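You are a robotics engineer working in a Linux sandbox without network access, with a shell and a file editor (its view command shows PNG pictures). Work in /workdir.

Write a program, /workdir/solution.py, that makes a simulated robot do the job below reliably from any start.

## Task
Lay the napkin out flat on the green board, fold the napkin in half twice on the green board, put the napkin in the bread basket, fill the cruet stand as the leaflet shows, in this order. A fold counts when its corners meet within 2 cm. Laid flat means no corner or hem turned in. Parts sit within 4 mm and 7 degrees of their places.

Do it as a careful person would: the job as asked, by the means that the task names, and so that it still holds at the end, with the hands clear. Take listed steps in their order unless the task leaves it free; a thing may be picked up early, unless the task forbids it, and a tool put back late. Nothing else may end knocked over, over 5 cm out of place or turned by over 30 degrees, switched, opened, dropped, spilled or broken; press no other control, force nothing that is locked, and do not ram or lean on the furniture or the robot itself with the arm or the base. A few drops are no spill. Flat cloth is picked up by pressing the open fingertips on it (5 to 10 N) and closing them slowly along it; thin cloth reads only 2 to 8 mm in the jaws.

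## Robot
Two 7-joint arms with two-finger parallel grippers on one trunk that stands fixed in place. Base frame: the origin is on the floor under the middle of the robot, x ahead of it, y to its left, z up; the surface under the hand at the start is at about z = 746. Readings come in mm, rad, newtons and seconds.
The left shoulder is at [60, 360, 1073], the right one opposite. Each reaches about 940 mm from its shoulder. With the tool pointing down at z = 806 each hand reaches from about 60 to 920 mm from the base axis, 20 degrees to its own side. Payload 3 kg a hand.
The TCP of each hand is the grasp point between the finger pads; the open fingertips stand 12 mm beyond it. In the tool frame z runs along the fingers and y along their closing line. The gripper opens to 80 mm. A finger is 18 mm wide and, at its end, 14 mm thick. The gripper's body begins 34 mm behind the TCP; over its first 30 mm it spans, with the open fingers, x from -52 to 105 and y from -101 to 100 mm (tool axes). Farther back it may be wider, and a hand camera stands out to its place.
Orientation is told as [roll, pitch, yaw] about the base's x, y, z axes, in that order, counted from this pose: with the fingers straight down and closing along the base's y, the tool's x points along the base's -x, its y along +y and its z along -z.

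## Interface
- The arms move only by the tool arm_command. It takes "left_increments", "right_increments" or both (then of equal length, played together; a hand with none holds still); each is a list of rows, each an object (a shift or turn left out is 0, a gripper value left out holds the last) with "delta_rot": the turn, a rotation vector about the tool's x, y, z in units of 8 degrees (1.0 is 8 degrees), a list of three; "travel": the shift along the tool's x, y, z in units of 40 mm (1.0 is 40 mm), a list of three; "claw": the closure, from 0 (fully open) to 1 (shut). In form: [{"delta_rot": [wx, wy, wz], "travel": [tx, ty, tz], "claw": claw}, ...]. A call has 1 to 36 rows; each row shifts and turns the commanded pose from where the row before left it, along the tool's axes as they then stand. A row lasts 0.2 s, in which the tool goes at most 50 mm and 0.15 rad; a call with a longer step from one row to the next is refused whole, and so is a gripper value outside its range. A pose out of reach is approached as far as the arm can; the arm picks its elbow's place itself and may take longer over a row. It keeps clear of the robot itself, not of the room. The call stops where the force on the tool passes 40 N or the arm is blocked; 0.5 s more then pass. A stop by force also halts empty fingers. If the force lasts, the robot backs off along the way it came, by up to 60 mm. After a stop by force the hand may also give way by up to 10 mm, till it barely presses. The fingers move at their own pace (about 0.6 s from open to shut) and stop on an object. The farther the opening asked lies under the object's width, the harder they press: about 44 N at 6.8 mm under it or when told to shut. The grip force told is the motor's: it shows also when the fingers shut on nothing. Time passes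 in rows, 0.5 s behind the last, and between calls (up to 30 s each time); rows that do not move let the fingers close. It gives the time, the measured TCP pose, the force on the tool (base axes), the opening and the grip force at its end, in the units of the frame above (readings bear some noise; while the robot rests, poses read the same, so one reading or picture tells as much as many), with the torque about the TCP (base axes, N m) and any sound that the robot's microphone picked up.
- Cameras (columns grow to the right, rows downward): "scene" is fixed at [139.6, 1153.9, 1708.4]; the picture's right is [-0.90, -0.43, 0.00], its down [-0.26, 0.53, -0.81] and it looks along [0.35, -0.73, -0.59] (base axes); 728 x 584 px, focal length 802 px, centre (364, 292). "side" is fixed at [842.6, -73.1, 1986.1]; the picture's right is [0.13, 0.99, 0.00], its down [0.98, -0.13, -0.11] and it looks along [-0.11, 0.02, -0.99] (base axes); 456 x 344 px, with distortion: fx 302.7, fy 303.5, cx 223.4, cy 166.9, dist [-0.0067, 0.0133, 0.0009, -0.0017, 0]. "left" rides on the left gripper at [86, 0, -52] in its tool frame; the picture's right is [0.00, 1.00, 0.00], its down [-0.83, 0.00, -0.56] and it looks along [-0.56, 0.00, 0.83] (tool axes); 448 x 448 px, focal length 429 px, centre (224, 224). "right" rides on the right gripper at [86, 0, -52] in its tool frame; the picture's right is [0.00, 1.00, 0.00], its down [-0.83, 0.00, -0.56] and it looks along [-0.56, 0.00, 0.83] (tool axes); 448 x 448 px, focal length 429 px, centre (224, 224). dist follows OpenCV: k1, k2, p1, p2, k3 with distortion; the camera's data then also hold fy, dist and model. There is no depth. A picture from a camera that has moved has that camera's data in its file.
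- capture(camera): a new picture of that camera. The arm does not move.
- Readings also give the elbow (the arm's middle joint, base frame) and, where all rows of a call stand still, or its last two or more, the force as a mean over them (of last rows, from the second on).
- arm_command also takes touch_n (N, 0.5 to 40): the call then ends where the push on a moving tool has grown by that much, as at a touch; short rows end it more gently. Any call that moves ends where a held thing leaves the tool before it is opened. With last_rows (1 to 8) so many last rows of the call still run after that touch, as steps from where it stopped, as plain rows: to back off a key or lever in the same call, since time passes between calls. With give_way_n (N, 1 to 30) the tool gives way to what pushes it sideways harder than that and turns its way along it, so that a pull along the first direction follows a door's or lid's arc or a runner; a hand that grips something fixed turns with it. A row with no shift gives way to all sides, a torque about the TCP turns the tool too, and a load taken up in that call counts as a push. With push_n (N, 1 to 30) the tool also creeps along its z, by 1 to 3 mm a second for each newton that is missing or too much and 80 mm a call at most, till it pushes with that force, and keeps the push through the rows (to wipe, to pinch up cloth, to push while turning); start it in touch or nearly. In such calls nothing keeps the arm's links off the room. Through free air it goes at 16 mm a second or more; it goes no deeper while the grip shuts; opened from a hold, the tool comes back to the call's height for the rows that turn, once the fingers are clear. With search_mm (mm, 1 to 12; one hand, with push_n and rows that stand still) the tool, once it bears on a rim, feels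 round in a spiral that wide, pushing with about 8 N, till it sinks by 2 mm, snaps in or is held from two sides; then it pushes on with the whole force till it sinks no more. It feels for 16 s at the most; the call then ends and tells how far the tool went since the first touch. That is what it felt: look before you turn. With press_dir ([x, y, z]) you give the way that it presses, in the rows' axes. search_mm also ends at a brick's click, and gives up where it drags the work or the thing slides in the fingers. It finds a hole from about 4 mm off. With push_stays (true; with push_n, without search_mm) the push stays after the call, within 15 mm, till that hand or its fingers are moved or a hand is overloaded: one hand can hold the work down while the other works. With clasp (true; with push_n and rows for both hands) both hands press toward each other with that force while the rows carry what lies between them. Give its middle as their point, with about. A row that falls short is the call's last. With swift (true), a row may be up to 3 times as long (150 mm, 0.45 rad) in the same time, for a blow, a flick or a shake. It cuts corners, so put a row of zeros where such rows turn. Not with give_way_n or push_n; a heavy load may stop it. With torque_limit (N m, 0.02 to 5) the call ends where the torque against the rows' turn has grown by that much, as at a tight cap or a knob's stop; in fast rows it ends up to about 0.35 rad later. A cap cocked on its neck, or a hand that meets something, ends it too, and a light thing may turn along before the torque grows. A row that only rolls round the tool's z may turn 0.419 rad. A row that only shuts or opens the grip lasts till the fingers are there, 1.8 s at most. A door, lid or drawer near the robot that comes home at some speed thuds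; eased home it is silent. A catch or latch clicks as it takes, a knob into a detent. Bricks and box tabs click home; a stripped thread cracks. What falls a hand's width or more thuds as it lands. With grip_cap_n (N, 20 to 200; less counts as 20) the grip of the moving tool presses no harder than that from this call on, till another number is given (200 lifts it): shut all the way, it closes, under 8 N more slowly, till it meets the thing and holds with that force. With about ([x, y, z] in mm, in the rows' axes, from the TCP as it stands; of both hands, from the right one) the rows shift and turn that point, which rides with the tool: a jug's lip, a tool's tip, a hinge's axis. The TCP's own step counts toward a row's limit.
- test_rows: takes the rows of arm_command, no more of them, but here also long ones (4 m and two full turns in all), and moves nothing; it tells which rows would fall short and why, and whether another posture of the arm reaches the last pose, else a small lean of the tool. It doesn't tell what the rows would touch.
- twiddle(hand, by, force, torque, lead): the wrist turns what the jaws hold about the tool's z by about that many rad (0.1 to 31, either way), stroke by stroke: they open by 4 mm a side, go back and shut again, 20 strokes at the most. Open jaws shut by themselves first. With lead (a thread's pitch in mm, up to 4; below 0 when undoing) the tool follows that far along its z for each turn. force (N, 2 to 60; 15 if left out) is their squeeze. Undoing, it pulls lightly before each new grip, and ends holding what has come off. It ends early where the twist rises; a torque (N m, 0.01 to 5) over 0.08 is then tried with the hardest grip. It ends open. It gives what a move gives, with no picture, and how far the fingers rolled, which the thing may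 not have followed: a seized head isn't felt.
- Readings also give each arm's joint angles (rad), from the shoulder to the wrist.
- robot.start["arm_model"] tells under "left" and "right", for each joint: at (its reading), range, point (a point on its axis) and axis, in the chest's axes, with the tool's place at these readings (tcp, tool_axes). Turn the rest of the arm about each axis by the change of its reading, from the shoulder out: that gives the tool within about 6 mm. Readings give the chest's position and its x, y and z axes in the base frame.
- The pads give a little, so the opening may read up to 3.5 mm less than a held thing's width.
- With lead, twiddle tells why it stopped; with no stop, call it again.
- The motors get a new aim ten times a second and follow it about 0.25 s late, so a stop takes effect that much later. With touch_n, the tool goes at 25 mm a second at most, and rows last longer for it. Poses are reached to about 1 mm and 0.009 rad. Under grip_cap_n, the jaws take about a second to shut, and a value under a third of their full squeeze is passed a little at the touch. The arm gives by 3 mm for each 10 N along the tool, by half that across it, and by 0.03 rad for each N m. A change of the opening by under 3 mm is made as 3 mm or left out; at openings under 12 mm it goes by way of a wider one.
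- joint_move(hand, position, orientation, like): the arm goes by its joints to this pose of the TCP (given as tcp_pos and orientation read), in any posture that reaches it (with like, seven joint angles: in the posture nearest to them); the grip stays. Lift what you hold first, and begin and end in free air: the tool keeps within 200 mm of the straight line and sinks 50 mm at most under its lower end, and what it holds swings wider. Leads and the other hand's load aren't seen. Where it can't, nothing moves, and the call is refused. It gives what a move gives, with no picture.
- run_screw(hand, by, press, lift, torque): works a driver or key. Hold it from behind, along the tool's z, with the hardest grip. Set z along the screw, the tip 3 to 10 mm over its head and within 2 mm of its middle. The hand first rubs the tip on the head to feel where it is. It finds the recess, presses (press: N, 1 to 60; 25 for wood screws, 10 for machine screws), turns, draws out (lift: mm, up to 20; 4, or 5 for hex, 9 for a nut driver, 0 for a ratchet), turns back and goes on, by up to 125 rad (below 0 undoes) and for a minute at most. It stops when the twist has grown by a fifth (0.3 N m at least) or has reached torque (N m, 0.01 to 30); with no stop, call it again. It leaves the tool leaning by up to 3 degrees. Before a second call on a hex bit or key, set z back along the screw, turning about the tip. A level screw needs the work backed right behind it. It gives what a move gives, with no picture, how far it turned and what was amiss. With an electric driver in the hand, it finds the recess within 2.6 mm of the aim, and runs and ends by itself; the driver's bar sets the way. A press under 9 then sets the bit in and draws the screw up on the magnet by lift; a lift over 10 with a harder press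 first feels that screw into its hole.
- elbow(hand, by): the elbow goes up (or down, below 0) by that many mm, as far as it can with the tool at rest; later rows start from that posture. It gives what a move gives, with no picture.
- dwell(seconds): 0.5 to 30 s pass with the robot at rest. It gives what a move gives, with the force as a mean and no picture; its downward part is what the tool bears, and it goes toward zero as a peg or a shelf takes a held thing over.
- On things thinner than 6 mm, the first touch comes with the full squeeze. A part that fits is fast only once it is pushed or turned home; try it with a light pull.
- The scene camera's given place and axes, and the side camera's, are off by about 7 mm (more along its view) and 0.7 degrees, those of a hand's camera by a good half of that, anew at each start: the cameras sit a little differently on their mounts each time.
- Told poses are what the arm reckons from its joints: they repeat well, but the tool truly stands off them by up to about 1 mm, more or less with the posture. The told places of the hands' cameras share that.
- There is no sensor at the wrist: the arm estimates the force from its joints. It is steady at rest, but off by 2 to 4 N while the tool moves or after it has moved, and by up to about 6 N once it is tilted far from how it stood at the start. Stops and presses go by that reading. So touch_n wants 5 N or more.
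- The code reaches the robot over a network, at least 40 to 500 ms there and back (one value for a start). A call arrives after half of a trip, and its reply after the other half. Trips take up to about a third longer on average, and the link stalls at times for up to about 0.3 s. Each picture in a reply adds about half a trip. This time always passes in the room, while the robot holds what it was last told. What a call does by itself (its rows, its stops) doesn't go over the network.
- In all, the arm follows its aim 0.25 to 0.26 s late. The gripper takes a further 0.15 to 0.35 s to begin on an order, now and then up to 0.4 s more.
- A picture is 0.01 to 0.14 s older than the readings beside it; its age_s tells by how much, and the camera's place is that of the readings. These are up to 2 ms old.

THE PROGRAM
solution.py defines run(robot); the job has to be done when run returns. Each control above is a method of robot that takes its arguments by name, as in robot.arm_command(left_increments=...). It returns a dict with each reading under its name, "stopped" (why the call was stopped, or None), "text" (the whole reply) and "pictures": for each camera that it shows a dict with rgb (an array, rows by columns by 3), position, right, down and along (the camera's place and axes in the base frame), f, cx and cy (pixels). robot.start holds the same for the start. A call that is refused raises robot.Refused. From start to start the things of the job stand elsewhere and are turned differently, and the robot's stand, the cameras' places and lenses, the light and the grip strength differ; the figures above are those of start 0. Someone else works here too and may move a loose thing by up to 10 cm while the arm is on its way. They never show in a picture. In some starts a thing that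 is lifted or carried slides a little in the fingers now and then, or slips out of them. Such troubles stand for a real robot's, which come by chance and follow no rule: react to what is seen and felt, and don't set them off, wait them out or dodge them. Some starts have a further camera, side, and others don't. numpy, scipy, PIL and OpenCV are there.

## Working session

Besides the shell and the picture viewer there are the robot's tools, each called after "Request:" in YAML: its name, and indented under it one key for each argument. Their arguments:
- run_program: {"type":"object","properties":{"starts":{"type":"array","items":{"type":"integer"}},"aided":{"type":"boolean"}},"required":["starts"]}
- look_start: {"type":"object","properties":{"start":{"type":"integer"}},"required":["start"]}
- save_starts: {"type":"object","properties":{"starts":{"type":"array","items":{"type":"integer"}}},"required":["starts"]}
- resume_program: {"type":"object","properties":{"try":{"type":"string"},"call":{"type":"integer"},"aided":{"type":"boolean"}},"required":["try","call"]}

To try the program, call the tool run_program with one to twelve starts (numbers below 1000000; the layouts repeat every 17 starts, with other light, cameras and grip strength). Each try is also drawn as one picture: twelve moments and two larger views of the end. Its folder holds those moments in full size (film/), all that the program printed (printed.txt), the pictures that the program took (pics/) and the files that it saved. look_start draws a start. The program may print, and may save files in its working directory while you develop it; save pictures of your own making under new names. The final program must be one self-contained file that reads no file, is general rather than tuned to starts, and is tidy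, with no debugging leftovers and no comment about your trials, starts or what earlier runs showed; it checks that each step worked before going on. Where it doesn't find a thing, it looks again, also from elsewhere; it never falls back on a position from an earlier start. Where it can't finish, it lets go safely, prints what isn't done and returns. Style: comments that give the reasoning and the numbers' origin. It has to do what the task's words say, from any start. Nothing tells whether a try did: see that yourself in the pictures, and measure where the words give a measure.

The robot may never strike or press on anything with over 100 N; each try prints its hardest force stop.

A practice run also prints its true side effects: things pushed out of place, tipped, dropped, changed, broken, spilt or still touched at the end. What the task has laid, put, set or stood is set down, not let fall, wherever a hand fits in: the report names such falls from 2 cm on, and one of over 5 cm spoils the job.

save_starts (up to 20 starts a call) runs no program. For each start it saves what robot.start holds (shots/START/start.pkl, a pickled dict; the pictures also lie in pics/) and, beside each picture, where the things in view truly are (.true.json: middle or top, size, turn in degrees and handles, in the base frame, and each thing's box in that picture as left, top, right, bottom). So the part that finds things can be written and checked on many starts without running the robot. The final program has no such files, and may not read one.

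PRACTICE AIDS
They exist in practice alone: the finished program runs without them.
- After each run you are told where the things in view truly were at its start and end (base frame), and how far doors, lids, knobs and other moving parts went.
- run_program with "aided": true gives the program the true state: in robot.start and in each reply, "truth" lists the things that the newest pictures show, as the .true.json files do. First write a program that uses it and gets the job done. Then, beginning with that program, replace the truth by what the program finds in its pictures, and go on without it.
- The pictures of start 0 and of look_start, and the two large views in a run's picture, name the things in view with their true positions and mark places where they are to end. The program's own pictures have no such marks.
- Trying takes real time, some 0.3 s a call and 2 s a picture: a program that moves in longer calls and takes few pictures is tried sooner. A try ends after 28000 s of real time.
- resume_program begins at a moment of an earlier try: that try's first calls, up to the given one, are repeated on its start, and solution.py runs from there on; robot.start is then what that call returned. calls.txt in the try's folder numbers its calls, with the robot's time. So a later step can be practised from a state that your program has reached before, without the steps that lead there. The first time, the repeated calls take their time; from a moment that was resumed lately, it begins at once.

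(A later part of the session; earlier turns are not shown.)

```bash
cd /workdir && cat src/g_handle.py src/i_parts.py; cat dev/exp.sh dev/dbg.py dev/base.py dev/t2.py
```

```text
# ----------------------------------------------------------------------------- handling cloth

PINCH_OPENING = 44.0    # a shorter span of flat cloth does not buckle: the fingers just slide over it
PINCH_OVERLAP = 7.0     # the outer fingertip (14 mm thick) stands half on the cloth
FINGERTIP = 13.5        # the TCP's height when the fingertips rest on one layer


def backed(p, distance):
    """The pose drawn back along its own fingers."""
    return p - np.r_[axes(p)[:, 2] * distance, 0, 0, 0]


class Pinch:
    """Where and how a hand takes the cloth: `inward` points from the outer finger to the inner one."""

    def __init__(self, p, inward, cost):
        self.pose, self.inward, self.cost = p, inward, cost


class Cloth:
    """The moves that take, carry and lay down cloth."""

    def __init__(self, arms, board):
        self.arms, self.board = arms, board

    def surface(self, xy):
        return BOARD_Z if np.all(np.abs(self.board.local(xy)) < self.board.half) else TABLE_Z

    def feasible(self, hand, poses, opening):
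        good = reach_left(hand, poses) > 10
        if good.any():
            good[good] = self.arms.clearance(poses[good], opening) > 6
        return good

    def pinches(self, hand, spots, opening=PINCH_OPENING):
        """All ways to pinch at one of the spots (edge point, inward direction, cost), the best first."""
        found = []
        for edge, inward, cost in spots:
            xy = edge + inward * (PINCH_OVERLAP + opening / 2)
            for half_turns, lean in itertools.product((-2, -1, 0, 1), (0, 8, -8, 16, -16, 24, -24, 32, -32)):
                yaw = wrap(bearing(inward) - 90, 180) + 180 * half_turns
                p = pose(xy, self.surface(xy) + FINGERTIP, yaw, heading(yaw) * lean)
                found.append(Pinch(p, inward, cost + 1.5 * abs(lean)))
        good = self.feasible(hand, np.array([f.pose for f in found]), opening)
        return sorted(itertools.compress(found, good), key=lambda f: f.cost)

    def holds(self, hand, xy, z, yaw, lean=(0.0, 0.0), opening=PINCH_OPENING):
        """Poses (with their costs) that hold the cloth at a point, as near as can be to a wanted attitude."""
        turns = (0, 12, -12, 25, -25, 40, -40, 60, -60, 90, -90)
        leans = [(0, 0)] + [heading(a) * k for k in (11, 22, 33) for a in range(0, 360, 45)]
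        found = [(0.5 * abs(t) + norm(extra), pose(xy, z, yaw + t, np.add(lean, extra))) for t in turns for extra in leans]
        good = self.feasible(hand, np.array([p for _, p in found]), opening)
        return sorted(itertools.compress(found, good), key=lambda f: f[0])

    def take(self, pinches, opening=PINCH_OPENING, share=1.0):
        """Press the fingertips on and close them. The tools follow, so that the inner fingers stay put."""
        arms = self.arms
        if (arms.go({h: backed(p.pose, 50) for h, p in pinches.items()}, opening) or
                arms.move({h: backed(p.pose, 3) for h, p in pinches.items()}, step=20)):
            return False
        arms.grip(pinches, [opening] * 9, push_n=10, give_way_n=1, grip_cap_n=20)
        rows = {}
        for hand, pinch in pinches.items():
            follow = (axes(pinch.pose).T @ np.r_[pinch.inward, 0] * share * opening / 2 / 10 / 40).tolist()
            closing = [{"claw": 1 - w / 80, "travel": follow} for w in np.linspace(opening, 0, 11)[1:]]
            rows[hand] = closing + [{"claw": 1.0}] * 2
        arms.send(rows, push_n=9)
        for hand in pinches:
            arms.resync(hand)
        return all(self.holding(hand) for hand in pinches)

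    def holding(self, hand):
        return 0.5 < self.arms.width(hand) < 20


# ----------------------------------------------------------------------------- seeing the cruet set

class Part:
    """A part of the cruet set. Sizes in mm, heights from its foot, all measured in side views."""

    def __init__(self, name, hole, ring, rims, outline, grip, hues=None):
        self.name = name
        self.hole = np.array(hole, float)   # its place in the stand, as the leaflet and the coloured rings show
        self.ring = ring                    # inner and outer radius of that ring
        self.rims = rims                    # (height, radius) of the circles that show as edges from above
        self.outline = outline              # (top, radius) of the cylinders that enclose it
        self.grip = grip                    # (height, radius) where the pads hold it
        self.hues = hues                    # degrees; none for the white and the black shaker
        self.height, self.radius = outline[-1][0], outline[0][1]

    def posts(self, xy, foot=TABLE_Z):
        return [Post(xy, radius, foot + top) for top, radius in self.outline]


BOTTLE = ([(2, 21), (40, 21), (77, 21), (121, 10.3)], [(84, 21), (93, 17), (122, 12), (140, 3)], (117, 10.3))
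SHAKER = ([(2, 16), (30, 16), (62, 16.5), (66, 10)], [(66, 16.5)], (57, 16.5))
PARTS = [
    Part("chilli oil", (0, 36), (13.6, 17), [(2, 13), (35, 13), (68, 13), (97, 8.2)], [(76, 13), (98, 9)], (91, 8.2), (8, 24)),
    Part("oil", (-55.5, 30), (21.6, 24.8), *BOTTLE, (52, 85)),
    Part("vinegar", (55.5, 30), (21.6, 24.8), *BOTTLE, (-14, 7)),
    Part("toothpicks", (0, -31.5), (16.6, 20), [(2, 16), (25, 16), (49, 16)], [(50, 16), (62, 10)], (43, 16), (21, 38)),
    Part("salt", (-53.5, -31.5), (16.6, 20), *SHAKER),
    Part("pepper", (53.5, -31.5), (16.6, 20), *SHAKER),
]
PLATE_Z = TABLE_Z + 27      # the stand's upper plate


def edge_field(plan):
    """Edges as complex numbers at twice their direction, scaled by the contrast round about."""
    light = np.log(np.maximum(plan.rgb, 0) + 20)
    across, down = (ndimage.gaussian_filter(light, (0.8, 0.8, 0), order=o) for o in ((0, 1, 0), (1, 0, 0)))
    contrast = ndimage.gaussian_filter((across ** 2 + down ** 2).sum(-1), 2.5) + 6e-4
    return ((across + 1j * down) ** 2).sum(-1) / contrast * plan.seen


def circle_response(plan, field, radius):
    """How well a circle of that radius round each point of the plan runs along edges."""
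    reach = math.ceil(radius * plan.scale) + 2
    offset = np.arange(-reach, reach + 1) + 1j * np.arange(-reach, reach + 1)[:, None]
    band = np.exp(-(np.abs(offset) - radius * plan.scale) ** 2)
    return signal.fftconvolve(field, band * np.exp(-2j * np.angle(offset)) / band.sum(), "same").real


def coloured_like(part, plan):
    hue, saturation, value = np.moveaxis(cv2.cvtColor(np.clip(cv2.blur(plan.rgb, (3, 3)), 0, 255), cv2.COLOR_RGB2HSV), -1, 0)
    if part.hues:
        return (saturation > 0.45) & (value > 25) & (np.abs(wrap(hue - np.mean(part.hues))) < np.ptp(part.hues) / 2)
    table = np.median(np.asarray(plan.view.rgb).max(-1))
    return value < 0.55 * table if part.name == "pepper" else (value > 0.6 * table) & (saturation < 0.25)


def part_evidence(part, views, centre, half, scale=1.0, foot=TABLE_Z):
    """Maps of how well the part's rims and its colour are seen for each place where it might stand."""
    edges = colour = weight = 0.0
    for view in views:
        plans = [Plan(view, centre, half, foot + height, scale) for height, _ in part.rims]
        seen = np.all([plan.seen for plan in plans], 0)
        rims = np.mean([circle_response(plan, edge_field(plan), r) for plan, (_, r) in zip(plans, part.rims)], 0)
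        # The lower body shows past the cap, more of it the more aslant it is seen.
        size = 2 * round(0.7 * part.radius * scale) + 1
        body = np.mean([cv2.blur(coloured_like(part, plan).astype(np.float32), (size, size)) for plan in plans[:2]], 0)
        edges, colour, weight = edges + rims * seen, colour + body * seen, weight + seen
    return plans[0].xy, edges / np.maximum(weight, 1), colour / np.maximum(weight, 1), weight


def peak(xy, score):
    """The place of a map's highest value, between its pixels, and that value."""
    best = np.unravel_index(np.argmax(score), score.shape)
    near = (score > 0.9 * score[best]) & (np.linalg.norm(xy - xy[best], axis=-1) < 3)
    weights = np.where(near, score - 0.9 * score[best], 0) + 1e-12 * near
    return (np.tensordot(weights, xy, 2) / weights.sum() if near.any() else xy[best]), float(score[best])


def find_stand(views, centre, half, yaws, scale=1.0):
    """The stand's place and turn at which its six rings lie best on edges, and how well they do (about 1)."""
    rings, weight = {part.ring: 0.0 for part in PARTS}, 0.0
    for view in views:
        plan = Plan(view, centre, half, PLATE_Z, scale)
        field = edge_field(plan)
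        for ring in rings:
            rings[ring] = rings[ring] + np.mean([circle_response(plan, field, radius) for radius in ring], 0)
        weight = weight + plan.seen
    rings = {ring: (total / np.maximum(weight, 1)).astype(np.float32) for ring, total in rings.items()}

    def fit(xy, yaw):
        return np.mean([plan.at(rings[part.ring], xy + rotation(yaw) @ part.hole) for part in PARTS], 0)

    grid = plan.xy[::round(2 * scale), ::round(2 * scale)].reshape(-1, 2)
    grid = grid[np.linalg.norm(grid - centre, axis=-1) < half - 70]
    scores = np.array([fit(grid, yaw) for yaw in yaws])
    turn, spot = np.unravel_index(np.argmax(scores), scores.shape)
    first = np.r_[grid[spot], yaws[turn]]
    best = optimize.minimize(lambda x: -fit(x[None, :2], x[2])[0], first, method="Nelder-Mead",
                             options={"initial_simplex": first + np.vstack([np.zeros(3), np.eye(3)]), "xatol": 0.02})
    return Block(best.x[:2], best.x[2], (88, 60), PLATE_Z), -best.fun
#!/bin/bash
# usage: dev/exp.sh file.py  -> solution.py = sources + debug helpers + experiment
cd /workdir; cat src/[a-y]_*.py dev/dbg.py "$@" > solution.py; python3 -m py_compile solution.py

import pickle, time, os
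def nap(r,tag=''):
    for t in r.get('truth',[]):
        if t['name']=='napkin':
            print('   NAP',tag,np.array(t['own_corners']).astype(int).tolist(),t['lies_open'],t['top_z']); return np.array(t['own_corners'])
def truth(r,name):
    return next((t for t in r.get('truth',[]) if t['name']==name),None)
class Logged:
    def __init__(s,robot,verbose=True):
        s.r=robot; s.start=robot.start; s.Refused=robot.Refused; s.v=verbose; s.n=0
    def __getattr__(s,name):
        f=getattr(s.r,name)
        def call(**k):
            r=f(**k); s.n+=1; s.last=r
            if name=='arm_command' and s.v:
                hs=[h for h in HANDS if h+'_increments' in k]
                print('  #%d t=%.0f'%(s.n,r['time']),*['%s %s F%s w%.1f'%(h[0],r[h+'_tcp_pos'],r[h+'_ft_force'],r[h+'_grip_width']) for h in hs],{a:b for a,b in k.items() if 'incr' not in a} or '',(r['stopped'] or '')[:110])
            return r
        return call
import glob,json,os,sys,pickle
import numpy as np,cv2
sys.path.insert(0,'/workdir/dev')
from tile import tile
exec(''.join(open(f).read() for f in sorted(glob.glob('/workdir/src/[a-y]_*.py'))))
def loadpic(f):
    d=json.load(open(f[:-4]+'.json')); d['rgb']=cv2.imread(f)[...,::-1].copy(); return d
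def loadview(f): return View(loadpic(f))
def save(name,im): cv2.imwrite('/workdir/view/'+name+'.png',im[...,::-1] if im.ndim==3 else im)
from base import *
np.set_printoptions(precision=2,suppress=True)
def load(d):
    D=pickle.load(open(d+'/log.pkl','rb'))
    V=[(l['hand'],View(l['pic'],opening=80)) for l in D['log'] if l['tag']=='cal']
    T=D['truth']; B=board_in([V[-11][1]],T['green board']['top'][:2],400)
    m,b=calibrate(V[-10:],B); D['mounts']=m; D['B']=b; D['B0']=B
    D['V']=lambda tag:[View(l['pic'],m[l['hand']],80) for l in D['log'] if l['tag']==tag]
    return D
if __name__=='__main__':
  for d in sys.argv[1:]:
    D=load(d); print(d,D['B0'].half,D['mounts'],D['B'].centre-D['truth']['green board']['top'][:2],D['B'].half)
```

```bash
cd /workdir && cat dev/y_common.py dev/y_pair.py dev/y_e.py dev/y22.py dev/y23.py dev/y24.py
```

```text
def setup(robot):
    A=Planner(robot)
    r=robot.capture(camera='scene')
    t=truth(r,'green board') or truth(robot.start,'green board')
    B=Block((t.get('top') or t['centre'])[:2],0,(205,210),746)
    k=truth(r,'bread basket')
    A.obstacles=[Block(B.world((0,612)),0,(600,400),885),LeafletZone(B)]
    if k: A.obstacles.append(Block((k.get('top') or k['centre'])[:2],k['yaw'],(123,123),782))
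    return A,B
def pinch_options(A,hand,xy,closing,op,spread=(0,10,-10,20,-20,30,-30,45,-45),z0=746):
    ps=[];cost=[]
    for d in spread:
        for k in (-360,-180,0,180):
            yaw=wrap(closing+d-90)+k
            for lean in (0,8,-8,16,-16,24,-24,32,-32):
                ps.append(pose(xy,z0+13,yaw,heading(yaw)*lean)); cost.append(abs(d)+1.5*abs(lean))
    ps=np.array(ps);cost=np.array(cost)
    ok=reach_left(hand,ps)>8
    ps,cost=ps[ok],cost[ok]
    ok=A.clearance(ps,op)>6
    ps,cost=ps[ok],cost[ok]
    return ps[np.argsort(cost)]
def back(p,d): 
    q=p.copy(); q[:3]-=axes(p)[:,2]*d; return q
def pinch(A,ps,op,push=7,n=8):
    s=A.go({h:back(p,45) for h,p in ps.items()},opening=op)
    if s: print('go',s); raise SystemExit
    A.move({h:back(p,3) for h,p in ps.items()},step=20)
    A.grip(list(ps),[op]*2+list(np.linspace(op,0,n+1))[1:]+[0,0],push_n=push,grip_cap_n=20)
    print('pinch',[(h,p.round().tolist(),A.width(h),A.at(h)[2].round(1)) for h,p in ps.items()])
def overview(A,robot,B,tag='',d=500):
    s=A.go({'left':REST['left'],'right':camera_pose([B.centre[0]-15,B.centre[1],746],d,180)},opening=80)
    if s: print('overview',s)
    r=robot.capture(camera='right'); print('t=%.0f'%A.now['time'],end='')
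    return nap(r,tag)
def sideview(A,robot,xy,yaw,tag='',d=330,slant=50,hand='right'):
    s=A.go({hand:camera_pose([xy[0],xy[1],750],d,yaw,slant)},opening=80)
    if s: print('side',s)
    return robot.capture(camera=hand)
def close_rows(A,h,w,op,n,share):
    """share: how much of op/2 the tool travels along w while closing"""
    t=axes(A.aim[h]).T@np.r_[w,0]*(share*op/2/n/40)
    rows=[{'claw':1-op/80}]*2+[{'claw':1-x/80,'travel':t.tolist()} for x in np.linspace(op,0,n+1)[1:]]+[{'claw':1}]*2
    return rows
def corner_spots(tip,e1,e2,prefer):
    """closing from along e1 (prefer=-45) to along e2 (+45)"""
    diag=unit(e1+e2); s=np.sign(e1[0]*e2[1]-e1[1]*e2[0]); out=[]
    for phi in (-45,-30,-15,0,15,30,45):
        d=heading(bearing(diag)+s*phi); n=heading(bearing(d)-90*s*np.sign(phi))
        out.append((tip+n*20*abs(phi)/45,d,abs(phi-prefer)*.5))
    return out
def pair_plan(C,spots,ends,z,lean=(0,0),keep=False):
    """spots: hand->spots; ends: hand->xy"""
    mid={h:spots[h][len(spots[h])//2][0] for h in HANDS}; best={}
    for h,o in (HANDS,HANDS[::-1]):
        s=bearing(mid[o]-mid[h]); rho=wrap(bearing(ends[o]-ends[h])-s); L=[]
        for p in C.pinches(h,spots[h])[:8]:
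            delta=rho+wrap(s-p.pose[3],180)
            L+=[(p.cost+c,p,q) for c,q in C.holds(h,ends[h],z,p.pose[3]+delta,lean)[:4]]
        best[h]=sorted(L,key=lambda x:x[0])[:14]
    for a,b in sorted(itertools.product(best['left'],best['right']),key=lambda ab:ab[0][0]+ab[1][0]):
        if gap_between_arms(a[1].pose,b[1].pose)>10 and gap_between_arms(a[2],b[2])>10:
            print('plan',a[0],a[1].pose.round(),a[2].round(),b[0],b[1].pose.round(),b[2].round())
            return {'left':a[1],'right':b[1]},{'left':a[2],'right':b[2]}
    print('no plan',len(best['left']),len(best['right'])); raise SystemExit
def iron(A,C,h,tip,out,z=746,gap=2,force=10,yaws=None):
    best=None
    for yaw in yaws or [wrap(bearing(out),180)+k for k in (-180,0,180)]:
        L=C.holds(h,tip-out*22,z+13.5+gap,yaw,opening=0)
        if L and (best is None or L[0][0]<best[0]): best=L[0]
    q=best[1]; s=q.copy(); s[:2]=tip-out*75
    print('iron',q.round(),A.go({h:raised(s,40)},opening=0))
    A.move({h:[s,q]},step=12); A.grip([h],[0]*4,push_n=force); A.move({h:raised(A.aim[h],50)},step=25)
def fold(A,C,robot,K,moves,prefer,height=85,endlean=25,z=766):
    """moves: hand->(corner, partner along moving hem, target corner, target's partner)"""
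    P={};Q={}
    for h,(i,j,k,l) in moves.items():
        e1,e2=unit(K[j]-K[i]),unit(K[k]-K[i]); f1,f2=unit(K[l]-K[k]),-e2
        best=None
        for p in C.pinches(h,corner_spots(K[i],e1,e2,prefer[h]))[:8]:
            closed=p.pose[:2]+p.inward*22; ab=np.linalg.solve(np.column_stack([e1,e2]),closed-K[i])
            L=C.holds(h,K[k]+ab[0]*f1+ab[1]*f2,z,p.pose[3],-e2*endlean)
            if L and (best is None or L[0][0]+p.cost<best[0]): best=(L[0][0]+p.cost,p,L[0][1])
        P[h],Q[h]=best[1:]; print(h,best[0],P[h].pose.round(),Q[h].round())
    ok=C.take(P); print(ok,[A.width(h) for h in HANDS])
    if not ok: raise SystemExit
    W={}
    for h in P:
        s=A.aim[h]; W[h]=[]
        for t,up in ((.03,.3),(.15,.65),(.35,.95),(.55,1),(.8,.75),(.95,.35),(1,0)):
            W[h].append(raised(s+(Q[h]-s)*t,up*height))
    print(A.passable(W,0),A.move(W,step=20))
    return P,Q
def carry(A,goal,rise):
    """swing the pair to goal poses keeping their distance"""
    s=dict(A.aim); W={h:[] for h in HANDS}; half=norm(s['left'][:2]-s['right'][:2])/2
    b0=bearing(s['left']-s['right']); b1=bearing(goal['left']-goal['right'])
    for t in np.linspace(0,1,7)[1:]:
        m={h:s[h]+(goal[h]-s[h])*t for h in HANDS}; mid=(m['left'][:2]+m['right'][:2])/2
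        for h,k in zip(HANDS,(1,-1)):
            m[h][:2]=mid+k*half*heading(b0+wrap(b1-b0)*t); W[h].append(m[h])
    print('carry',A.passable(W,0),A.move(W,step=30))
def midfold(A,C,robot,a,b,end_mid,end_line,travel,drop,op=44,lean=0):
    """a: left hand's point, b: right hand's; end_line: bearing right->left at the end; travel: unit"""
    n=heading(bearing(a-b)+90); half=norm(a-b)/2; cand={}
    for h,xy,k in (('left',a,1),('right',b,-1)):
        e=end_mid+k*half*heading(end_line); cand[h]=[]
        for p in C.pinches(h,[(xy-n*(7+op/2),n,0)],op)[:18]:
            rho=wrap(end_line-bearing(a-b))
            cand[h]+=[(c+p.cost,p,q) for c,q in C.holds(h,e,766,p.pose[3]+rho,rotation(rho)@p.pose[4:]*.5,opening=24)[:4]]
    for l,r in sorted(itertools.product(cand['left'],cand['right']),key=lambda x:x[0][0]+x[1][0]):
        if gap_between_arms(l[1].pose,r[1].pose)>5 and gap_between_arms(l[2],r[2])>5: break
    else: print('none'); raise SystemExit
    P={'left':l[1],'right':r[1]}; Q={'left':l[2],'right':r[2]}
    print([(P[h].pose.round().tolist(),Q[h].round().tolist()) for h in HANDS])
    ok=C.take(P,op,0.01); print(ok,[A.width(h) for h in HANDS])
    if not ok: raise SystemExit
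    A.move({h:raised(A.aim[h],drop+20) for h in HANDS},step=20)
    nap(robot.capture(camera='scene'),'hang')
    at=lambda d,z:{h:Q[h]+np.r_[-travel*d,z,0,0,0] for h in HANDS}
    carry(A,at(drop+50,drop+15),0)
    W=[at(drop+20,drop-10),at(70,45),at(30,12),at(0,0)]
    print(A.move({h:[w[h] for w in W] for h in HANDS},step=20))
    nap(robot.capture(camera='scene'),'laid')
    A.grip(HANDS,[20,20])
    A.move({h:A.aim[h]+np.r_[travel*25,45,0,0,0] for h in HANDS},step=15)
def reachable(h,p):
    p=p.copy(); d=unit(p[:2]-SHOULDER[h][:2])
    for _ in range(14):
        if not -99<reach_left(h,p)<15: break
        p[4:]+=4*d
    return p
def rows_to(A,h,goal):
    a=A.aim[h]; R=axes(a)
    return [{'travel':(R.T@(goal[:3]-a[:3])/40).tolist(),'delta_rot':(Rotation.from_matrix(R.T@axes(goal)).as_rotvec(degrees=True)/8).tolist()}]
def release(A,inward,op=44,push=4):
    rows={}
    for h,w in inward.items():
        t=(axes(A.aim[h]).T@np.r_[-w,0]*op/2/8/40).tolist()
        rows[h]=[{'claw':1.}]*3+[{'claw':1-x/80,'travel':t} for x in np.linspace(0,op,9)[1:]]+[{}]*2
    A.send(rows,push_n=push)
    for h in rows: A.resync(h)
    A.move({h:backed(A.aim[h],45) for h in rows},step=25)
def zfold(A,C,robot,P,travel,hem,L,inset,ident,back=(0,0)):
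    """P pinches held; final travel direction (bearing); hem = wanted middle of the lower hem; L = hanging length"""
    s=dict(A.aim); half=norm(s['left'][:2]-s['right'][:2])/2; b0=bearing(s['left']-s['right']); b1=travel-90; rho=wrap(b1-b0); t=heading(travel)
    Q={h:C.holds(h,hem-t*inset+k*half*heading(b1),764,s[h][3]+rho,rotation(rho)@s[h][4:])[0][1] for h,k in zip(HANDS,(1,-1))}
    print('Q',[Q[h].round().tolist() for h in HANDS],'gap',gap_between_arms(Q['left'],Q['right']))
    def at(d,z,k=0):
        out={}
        for h in HANDS:
            q=Q[h]+np.r_[-t*(d-inset),z,0,0,0]; q[4:]*=max(k,half<80); out[h]=reachable(h,q)
        return out
    def play(W,step=25):
        W={h:[w[h] for w in W] for h in HANDS}; print('play',A.passable(W,0),A.move(W,step=step))
    A.move({h:raised(A.aim[h],25) for h in HANDS},step=15)
    mid=(s['left'][:2]+s['right'][:2])/2; body=heading(b0-90)
    play([{h:s[h]+np.r_[body*L*.35,L*.75,0,0,0] for h in HANDS},{h:s[h]+np.r_[body*L*.35,L+15,0,0,0] for h in HANDS}],35)
    carry(A,at(-50,L+10),0)
    nap(robot.capture(camera='scene'),'hang')
    play([at(-25,L-25),at(70,L-85),at(185,L-175),at(185,L-185),at(130,100,.5),at(80,70,1)])
    K=nap(robot.capture(camera='scene'),'half')[:,:2]; robot.capture(camera='left'); robot.capture(camera='right')
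    shift=(K[ident[0]]+K[ident[1]])/2-hem+np.array(back); print('shift',shift)
    for h in HANDS: Q[h][:2]+=shift
    play([at(inset+12,25,1),at(inset,6,1),at(inset,0,1)],15)
    nap(robot.capture(camera='scene'),'down')
    release(A,{h:rotation(A.aim[h][3]-P[h].pose[3])@P[h].inward for h in HANDS})
def by_tip(xy,z,yaw,n,tilt,op,side=0):
    p=pose((0,0),0,yaw,n*tilt+heading(yaw)*side); R=axes(p); y=R[:,1]*np.sign(R[:2,1]@n)
    p[:3]=np.r_[xy,z]+y*op/2-R[:,2]*12
    return p
def slide(A,P,c0,c1,turn,op=0):
    """P: hand->pose pressing; rigid move of centre c0 to c1 with a turn"""
    print(A.go({h:raised(p,40) for h,p in P.items()},op) or '',end=''); A.move({h:raised(p,4) for h,p in P.items()},step=20); A.grip(list(P),[op]*7,push_n=8,give_way_n=1,grip_cap_n=20)
    W={h:[pose(c0+(c1-c0)*k+rotation(turn*k)@(A.aim[h][:2]-c0),A.aim[h][2],A.aim[h][3]+turn*k,A.aim[h][4:]) for k in np.linspace(0,1,7)[1:]] for h in P}
    s=A.move(W,step=12,push_n=8); print('slide',s or '',[A.at(h).round().tolist() for h in P]); A.move({h:raised(A.aim[h],40) for h in P},step=20)
def edge_grasp(A,look,Y,yaws,edge,tilt=40,op=70,deep=30,gap=3,b=0):
    H=list(Y); n=heading(b)
    f=lambda h,dx,z,op=op,t=tilt:by_tip((edge-gap+dx,Y[h]),740+z,yaws[h]+b,n,t,op)
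    print(A.go({h:f(h,-45,30) for h in H},op) or '',end=''); print(A.move({h:[f(h,-40,-deep),f(h,0,-deep)] for h in H},step=12) or '',end=''); look('under')
    A.move({h:f(h,0,6) for h in H},step=6); look('lift')
    A.move({h:f(h,0,6,0) for h in H},step=4,opening=[op,0]); A.grip(H,[0]*4); print('w',[A.width(h) for h in H]); look('closed')
def fold_over(A,look,E,T,yaws,tail,end_tilt=-10,hz=14):
    H=list(E); n={h:unit(T[h]-E[h]) for h in H}; far={h:norm(T[h]-E[h]) for h in H}
    f=lambda h,d,z,op,tilt:by_tip(E[h]+n[h]*d,746+z,yaws[h]+bearing(n[h]),n[h],tilt,op)
    def g(h,a,r,t=0):
        R=far[h]/2-tail[h]-6
        return f(h,far[h]/2+6-math.cos(math.radians(a))*R*r,10+math.sin(math.radians(a))*R*r,0,t)
    print(A.move({h:[g(h,15,1,35),g(h,35,.97,30),g(h,60,.95,20),g(h,85,.93,10),g(h,110,.88,0),g(h,135,.86,end_tilt/2),g(h,155,.9,end_tilt)] for h in H},step=18) or '',end=''); look('near')
    A.move({h:[f(h,far[h]-tail[h]-1,hz,0,end_tilt)] for h in H},step=8); look('down')
    A.move({h:f(h,far[h]-tail[h]-1,hz,50,end_tilt*.5) for h in H},step=5,opening=[0,50]); A.grip(H,[50]*2); look('open')
    A.move({h:raised(A.aim[h],50) for h in H},step=20); look('free')
def edge_grasp(A,look,Y,yaws,edge):
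    H=list(Y); n=heading(0)
    f=lambda h,dx,z,t,op=79:by_tip((edge+dx,Y[h]),740+z,yaws[h],n,t,op)
    print(A.go({h:f(h,-28,30,21) for h in H},79) or '',end=''); print(A.move({h:[f(h,-28,-19,21),f(h,-7,-19,21)] for h in H},step=10) or '',end=''); look('under')
    A.move({h:[f(h,-3,-9,29),f(h,-3,-2,34),f(h,-3,6,35)] for h in H},step=5); look('lift')
    A.move({h:f(h,-3,6,35,0) for h in H},step=4,opening=[79,0]); A.grip(H,[0]*4); print('w',[A.width(h) for h in H]); look('closed')
def run(robot):
    robot=Logged(robot,0); A,B=setup(robot); C=Cloth(A,B)
    S=lambda tag:nap(robot.capture(camera='scene'),tag)
    def look(tag): S(tag); [robot.capture(camera=h) for h in HANDS if tag in ('under','lift','closed')]
    A.obstacles=A.obstacles[1:]+[Block(B.world((0,628)),0,(600,400),885)]
    K=S('start')[:,:2]; yaws={'left':-90,'right':90}; edge=400.; over=17
    c=(K[0]+K[1])/2; b=bearing(K[0]-K[1])-90
    slide(A,{h:pose(c+rotation(b)@(90,k*115),760,yaws[h]+b) for h,k in zip(HANDS,(1,-1))},c,np.array([edge-over,B.centre[1]]),-b,op=0)
    K=S('dragged')[:,:2]
    K[:2,0]=edge-over
    E={h:K[0]+(K[1]-K[0])*k for h,k in (('left',.1),('right',.9))}; T={h:K[3]+(K[2]-K[3])*k for h,k in (('left',.1),('right',.9))}
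    edge_grasp(A,look,{h:E[h][1] for h in E},yaws,edge); fold_over(A,look,E,T,yaws,{h:over-4 for h in E})
    overview(A,robot,B)
def run(robot):
    robot=Logged(robot,0); A,B=setup(robot); C=Cloth(A,B)
    S=lambda tag:nap(robot.capture(camera='scene'),tag)
    def look(tag): S(tag); [robot.capture(camera='right') for _ in (0,) if tag in ('under','lift','closed','down')]
    A.obstacles=A.obstacles[1:]+[Block(B.world((0,628)),0,(600,400),885)]
    K=S('start')[:,:2]; edge=400.; over=20; h='right'
    b=bearing(K[2]-K[3]); side=heading(b-90)*42
    t=K[2]+side; e=K[3]+side-heading(b)*1
    edge_grasp(A,look,{h:e[1]},{h:90},edge,b=b); fold_over(A,look,{h:e},{h:t},{h:90},{h:edge-4-e[0]})
    overview(A,robot,B); sideview(A,robot,t+(-30,50),0+20,d=240,slant=55)
def run(robot):
    robot=Logged(robot,0); A,B=setup(robot); C=Cloth(A,B)
    def S(tag): return nap(robot.capture(camera='scene'),tag)
    def look(tag): S(tag); [robot.capture(camera='right') for _ in (0,) if tag in ('lift','closed','down')]
    basket=A.obstacles[2]; A.obstacles=A.obstacles[1:]+[Block(B.world((0,628)),0,(600,400),885)]
    r=robot.capture(camera='scene'); K=nap(r)[:,:2]; c=np.array([631.,-3.]); edge=400.; over=30; h='right'
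    tip=K.mean(0); D=norm(tip-c); turn=180-bearing(tip-c); y=B.centre[1]-60
    slide(A,{h:pose(c,760,180-turn)},c,np.array([edge-over+D,y]),turn,op=80)
    K=S('dragged')[:,:2]; overview(A,robot,B)
    edge_grasp(A,look,{h:K[:,1].mean()},{h:90},edge)
    L=2*D-over+4; f=lambda x,z,t:by_tip((x,y),z,90,heading(0),t,0)
    print(A.move({h:[f(edge+5,790,35),f(edge+50,880,25),f(edge+110,746+L+55,15)]},step=20)); S('hang')
    b=min((basket.yaw+45+90*k for k in range(4)),key=lambda a:abs(wrap(a-bearing(basket.centre-SHOULDER[h][:2])))); b=wrap(b); n=heading(b); print(b)
    g=lambda s,z,t,op=0:by_tip(basket.centre+n*s,745+z,90+b,n,t,op)
    print(A.move({h:g(D-35,L+55,35)},step=25)); S('over'); robot.capture(camera=h)
    print(A.move({h:[g(D-35,L-5,35),g(D-60,L-30,35)]},step=15)); S('touch'); robot.capture(camera=h)
    print(A.move({h:[g(D-L*.55,L*.62,30),g(D-L*.85,L*.27,18)]},step=15)); S('half'); robot.capture(camera=h)
    print(A.move({h:[g(D-L+3,16,10)]},step=10)); look('down')
    A.move({h:g(D-L-10,16,8,34)},step=4,opening=[0,34]); A.grip([h],[34]*3); S('open')
    A.move({h:raised(A.aim[h],70)},step=15); S('free')
    A.go({h:camera_pose([*basket.centre,745],380,0,15)},80); robot.capture(camera=h)
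```

```bash
cd /workdir && cat dev/z1.py dev/z2.py dev/t4.py dev/t5.py dev/tile.py; ls runs/059_start19 runs/059_start19/pics | head -60; cat shots/0/pics/*scene.true.json | head -c 3500
```

```text
def run(robot):
    robot=Logged(robot,0); A=Worker(robot); log=[]
    orig=A.picture
    def picture(h):
        v=orig(h); log.append(dict(tag=tag,hand=h,pic=robot.last['pictures'][h],truth=robot.last['truth'],width=A.width(h))); return v
    A.picture=picture; tag='cal'
    A.survey(); B=A.board; np.set_printoptions(precision=2,suppress=True); print(A.mounts,B.centre,B.yaw,B.half,A.now['time'])
    tag='basket'; A.look('right',on_level(B.world((230,-360)),760),480,170,0); A.look('right',on_level(B.world((230,-360)),760),480,110,15)
    tag='heap'; A.look('right',on_level(B.world((-80,-350)),760),420,170,0); A.go({'right':REST['right']})
    tag='parts'
    for uv in ((-70,300),(130,300),(130,480),(-70,480)): A.look('left',on_level(B.world(uv),740),480,-175,0)
    T={t['name']:t for l in log for t in l['truth']}
    for name,top in (('oil cruet',140),('salt shaker',66),('chilli oil bottle',98),('pepper shaker',66),('toothpick holder',62)):
        tag='hover '+name; c=T[name]['centre'][:2]
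        s=A.go({'left':pose(c,740+175,-60,unit(c-SHOULDER['left'][:2])*(20 if c[0]>780 else 0))},80); A.picture('left')
    tag='stand'; c=T['cruet stand']['centre'][:2]; A.look('left',on_level(c,767),270,-175,0); A.look('left',on_level(c,767),270,-60,20)
    pickle.dump(dict(log=log,mounts=A.mounts,board=(B.centre,B.yaw,B.half),truth=T),open('log.pkl','wb'))
def rows_of(start,path):
    track=np.vstack([start,*path]); frames=axes(track); back=frames[:-1].transpose(0,2,1)
    shifts=np.einsum("nij,nj->ni",back,np.diff(track[:,:3],axis=0))/40
    turns=Rotation.from_matrix(back@frames[1:]).as_rotvec(degrees=True)/8
    return [{"travel":s.tolist(),"delta_rot":t.tolist()} for s,t in zip(shifts,turns)]
def run(robot):
    robot=Logged(robot,0); A,B=setup(robot); A.obstacles=A.obstacles[1:]+[Block(B.world((0,628)),0,(600,400),885)]
    edge=B.centre[0]-245; n=heading(0); first=True
    for h,k in (('left',1),):
      y=B.centre[1]+125*k
      for yaw in (-90*k,90*k):
        print(A.go({h:pose((edge+60,y),900,yaw)},70))
        for tilt in (20,25,30,35,40):
          for side in (0,-20,20):
            f=lambda dx,z:by_tip((edge-3+dx,y),740+z,yaw,n,tilt,75,side)
            t0=time.time(); r=robot.test_rows(**{h+'_increments':rows_of(A.aim[h],[f(-18,20),f(-15,-22),f(0,-22),f(0,6)])})
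            if first: print(r.keys()); first=False
            print(yaw,tilt,side,r['text'][:230].replace('\n',' '))
from t2 import *
import time
NAMES={'chilli oil':'chilli oil bottle','oil':'oil cruet','vinegar':'vinegar cruet','toothpicks':'toothpick holder','salt':'salt shaker','pepper':'pepper shaker'}
for d in sys.argv[1:]:
    D=load(d); T=D['truth']; B=D['B']; V=D['V']('parts'); c=B.world((20,400)); t=time.time(); print(d)
    st,sc=find_stand(V,c,340,np.arange(0,360,3)); print(' stand',st.centre-T['cruet stand']['centre'][:2],round(wrap(st.yaw-T['cruet stand']['yaw']),1),round(sc,2),end=' | ')
    for v in D['V']('stand'):
        s2,sc=find_stand([v],st.centre,100,st.yaw+np.arange(-6,7,2),2); print(s2.centre-T['cruet stand']['centre'][:2],round(wrap(s2.yaw-T['cruet stand']['yaw']),1),round(sc,2),end=' | ')
    print(round(time.time()-t,1))
    for p in PARTS:
        tr=np.array(T[NAMES[p.name]]['centre'][:2])
        xy,e,col,w=part_evidence(p,V,c,300); s=e*(0.3+col)*np.minimum(w,2.5)**.5
        q,val=peak(xy,s); i=np.unravel_index(np.argmax(s),s.shape); other=np.where(np.linalg.norm(xy-tr,axis=-1)>10,s,0); j=np.unravel_index(np.argmax(other),s.shape)
        print('  %-10s'%p.name,q-tr,'s%.2f e%.2f c%.2f w%d'%(val,e[i],col[i],w[i]),' second s%.2f e%.2f c%.2f w%d'%(other.max(),e[j],col[j],w[j]),xy[j].round(),end=' ')
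        H=D['V']('hover '+NAMES[p.name])
        if H:
            xy,e,col,w=part_evidence(p,H,tr,40,2); q,val=peak(xy,e); i=np.unravel_index(np.argmax(e),e.shape); print('hover',q-tr,'e%.2f c%.2f'%(val,col[i]),end='')
        print()
    print(round(time.time()-t,1))
from base import *
TT=[]
for s in range(17):
    T={}
    for f in glob.glob(f'/workdir/shots/{s}/pics/*.true.json'):
        for t in json.load(open(f))['things']: T.setdefault(t['name'],t) if 'top' not in t else T.__setitem__(t['name'],t)
    TT.append(T)
if __name__=='__main__':
  for s,T in enumerate(TT):
    b=np.array(T['green board']['top'][:2]); L=T.get('cruet stand leaflet'); S=T['cruet stand']; st=Block(S['centre'][:2],S['yaw'],(88,60),767)
    P=np.array([t['centre'][:2] for n,t in T.items() if any(k in n for k in ('shaker','holder','bottle',' cruet'))])-b
    hs=st.world([p.hole for p in PARTS])-b
    print(s,len(P),'parts u',P[:,0].min(),P[:,0].max(),'v',P[:,1].max(),'stand umax %.0f hole %.0f'%((st.corners()-b)[:,0].max(),hs[:,0].max()),'v %.0f'%(st.centre-b)[1],L and ((L['centre'][:2]-b).tolist(),L['yaw'],L['size'],L['tilt']))
import sys,cv2,numpy as np
def tile(ims,cols,size=None,labels=None):
    out=[]
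    for i,im in enumerate(ims):
        if size: 
            k=size/max(im.shape[:2]); im=cv2.resize(im,None,fx=k,fy=k,interpolation=cv2.INTER_CUBIC if k>1 else cv2.INTER_AREA)
        if im.ndim==2: im=cv2.cvtColor(im,cv2.COLOR_GRAY2BGR)
        im=im.copy()
        if labels: cv2.putText(im,str(labels[i]),(4,16),0,.5,(0,255,255),1,cv2.LINE_AA)
        out.append(im)
    H=max(i.shape[0] for i in out); W=max(i.shape[1] for i in out)
    cols=min(cols,len(out)); rows=-(-len(out)//cols)
    M=np.zeros((rows*H,cols*W,3),np.uint8)
    for i,im in enumerate(out): M[i//cols*H:i//cols*H+im.shape[0],i%cols*W:i%cols*W+im.shape[1]]=im
    return M
if __name__=='__main__':
    out,cols,size,*fs=sys.argv[1:]
    cv2.imwrite(out,tile([cv2.imread(f) for f in fs],int(cols),int(size),['/'.join(f.split('/')[-3:]).replace('pics/','').replace('runs/','') for f in fs]))
runs/059_start19:
calls.txt
film
film.png
log.pkl
pics
printed.txt
solution.py

runs/059_start19/pics:
000_left.json
000_left.png
000_right.json
000_right.png
000_scene.json
000_scene.png
000_side.json
000_side.png
004_right.json
004_right.png
006_right.json
006_right.png
008_right.json
008_right.png
011_right.json
011_right.png
013_right.json
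013_right.png
016_right.json
016_right.png
021_left.json
021_left.png
023_left.json
023_left.png
026_left.json
026_left.png
028_left.json
028_left.png
031_left.json
031_left.png
036_right.json
036_right.png
038_right.json
038_right.png
040_right.json
040_right.png
045_left.json
045_left.png
047_left.json
047_left.png
049_left.json
049_left.png
052_left.json
052_left.png
054_left.json
054_left.png
057_left.json
057_left.png
059_left.json
059_left.png
{"time_s": 0.0, "things": [{"name": "napkin", "centre": [586.0, -309.0, 758.0], "corners": [[460.0, -348.0, 775.0], [648.0, -384.0, 748.0], [685.0, -262.0, 750.0], [512.0, -215.0, 741.0]], "top_z": 805.0, "own_corners": [[638.0, -295.0, 740.0], [674.0, -344.0, 762.0], [602.0, -392.0, 778.0], [512.0, -215.0, 741.0]], "lies_open": 0.29, "box": [421, 209, 531, 272]}, {"name": "green board", "top": [645.0, 40.0, 746.0], "size": [420.0, 410.0], "yaw": 90.0}, {"name": "bread basket", "top": [860.0, -352.0, 745.0], "size": [227.0, 227.0], "yaw": -89.0}, {"name": "cruet stand", "centre": [739.0, 482.0, 796.0], "size": [176.0, 120.0, 113.0], "yaw": -112.0, "tilt": 0, "foot_top_z": [740.0, 853.0], "box": [143, 408, 274, 511]}, {"name": "oil cruet", "centre": [476.0, 279.0, 810.0], "size": [42.0, 42.0, 140.0], "yaw": -132.0, "tilt": 0, "foot_top_z": [740.0, 880.0], "box": [400, 367, 427, 439]}, {"name": "chilli oil bottle", "centre": [731.0, 284.0, 789.0], "size": [26.0, 26.0, 98.0], "yaw": -150.0, "tilt": 0, "foot_top_z": [740.0, 838.0], "box": [268, 342, 285, 392]}, {"name": "vinegar cruet", "centre": [606.0, 373.0, 810.0], "size": [42.0, 42.0, 140.0], "yaw": -104.0, "tilt": 0, "foot_top_z": [740.0, 880.0], "box": [301, 379, 329, 452]}, {"name": "salt shaker", "centre": [603.0, 552.0, 773.0], "size": [33.0, 33.0, 66.0], "yaw": 129.0,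 "tilt": 0, "foot_top_z": [740.0, 806.0], "box": [245, 489, 271, 534]}, {"name": "toothpick holder", "centre": [612.0, 479.0, 771.0], "size": [32.0, 32.0, 62.0], "yaw": -154.0, "tilt": 0, "foot_top_z": [740.0, 802.0], "box": [267, 456, 290, 496]}, {"name": "pepper shaker", "centre": [548.0, 302.0, 773.0], "size": [33.0, 33.0, 66.0], "yaw": 99.0, "tilt": 0, "foot_top_z": [740.0, 806.0], "box": [357, 392, 377, 433]}, {"name": "cruet stand leaflet", "centre": [965.0, 375.0, 873.0], "size": [420.0, 193.0, 265.0], "yaw": -84.0, "tilt": 0, "foot_top_z": [740.0, 1005.0], "box": [0, 191, 240, 480]}]}
```

```bash
cd /workdir && python3 dev/tile.py view/a.png 3 448 runs/059_start19/pics/0{04,36,38,40,45,47}_*.png; ls runs/059_start19/pics/*.png | tail -22
```

```text
runs/059_start19/pics/011_right.png
runs/059_start19/pics/013_right.png
runs/059_start19/pics/016_right.png
runs/059_start19/pics/021_left.png
runs/059_start19/pics/023_left.png
runs/059_start19/pics/026_left.png
runs/059_start19/pics/028_left.png
runs/059_start19/pics/031_left.png
runs/059_start19/pics/036_right.png
runs/059_start19/pics/038_right.png
runs/059_start19/pics/040_right.png
runs/059_start19/pics/045_left.png
runs/059_start19/pics/047_left.png
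runs/059_start19/pics/049_left.png
runs/059_start19/pics/052_left.png
runs/059_start19/pics/054_left.png
runs/059_start19/pics/057_left.png
runs/059_start19/pics/059_left.png
runs/059_start19/pics/061_left.png
runs/059_start19/pics/064_left.png
runs/059_start19/pics/066_left.png
runs/059_start19/pics/069_left.png
```

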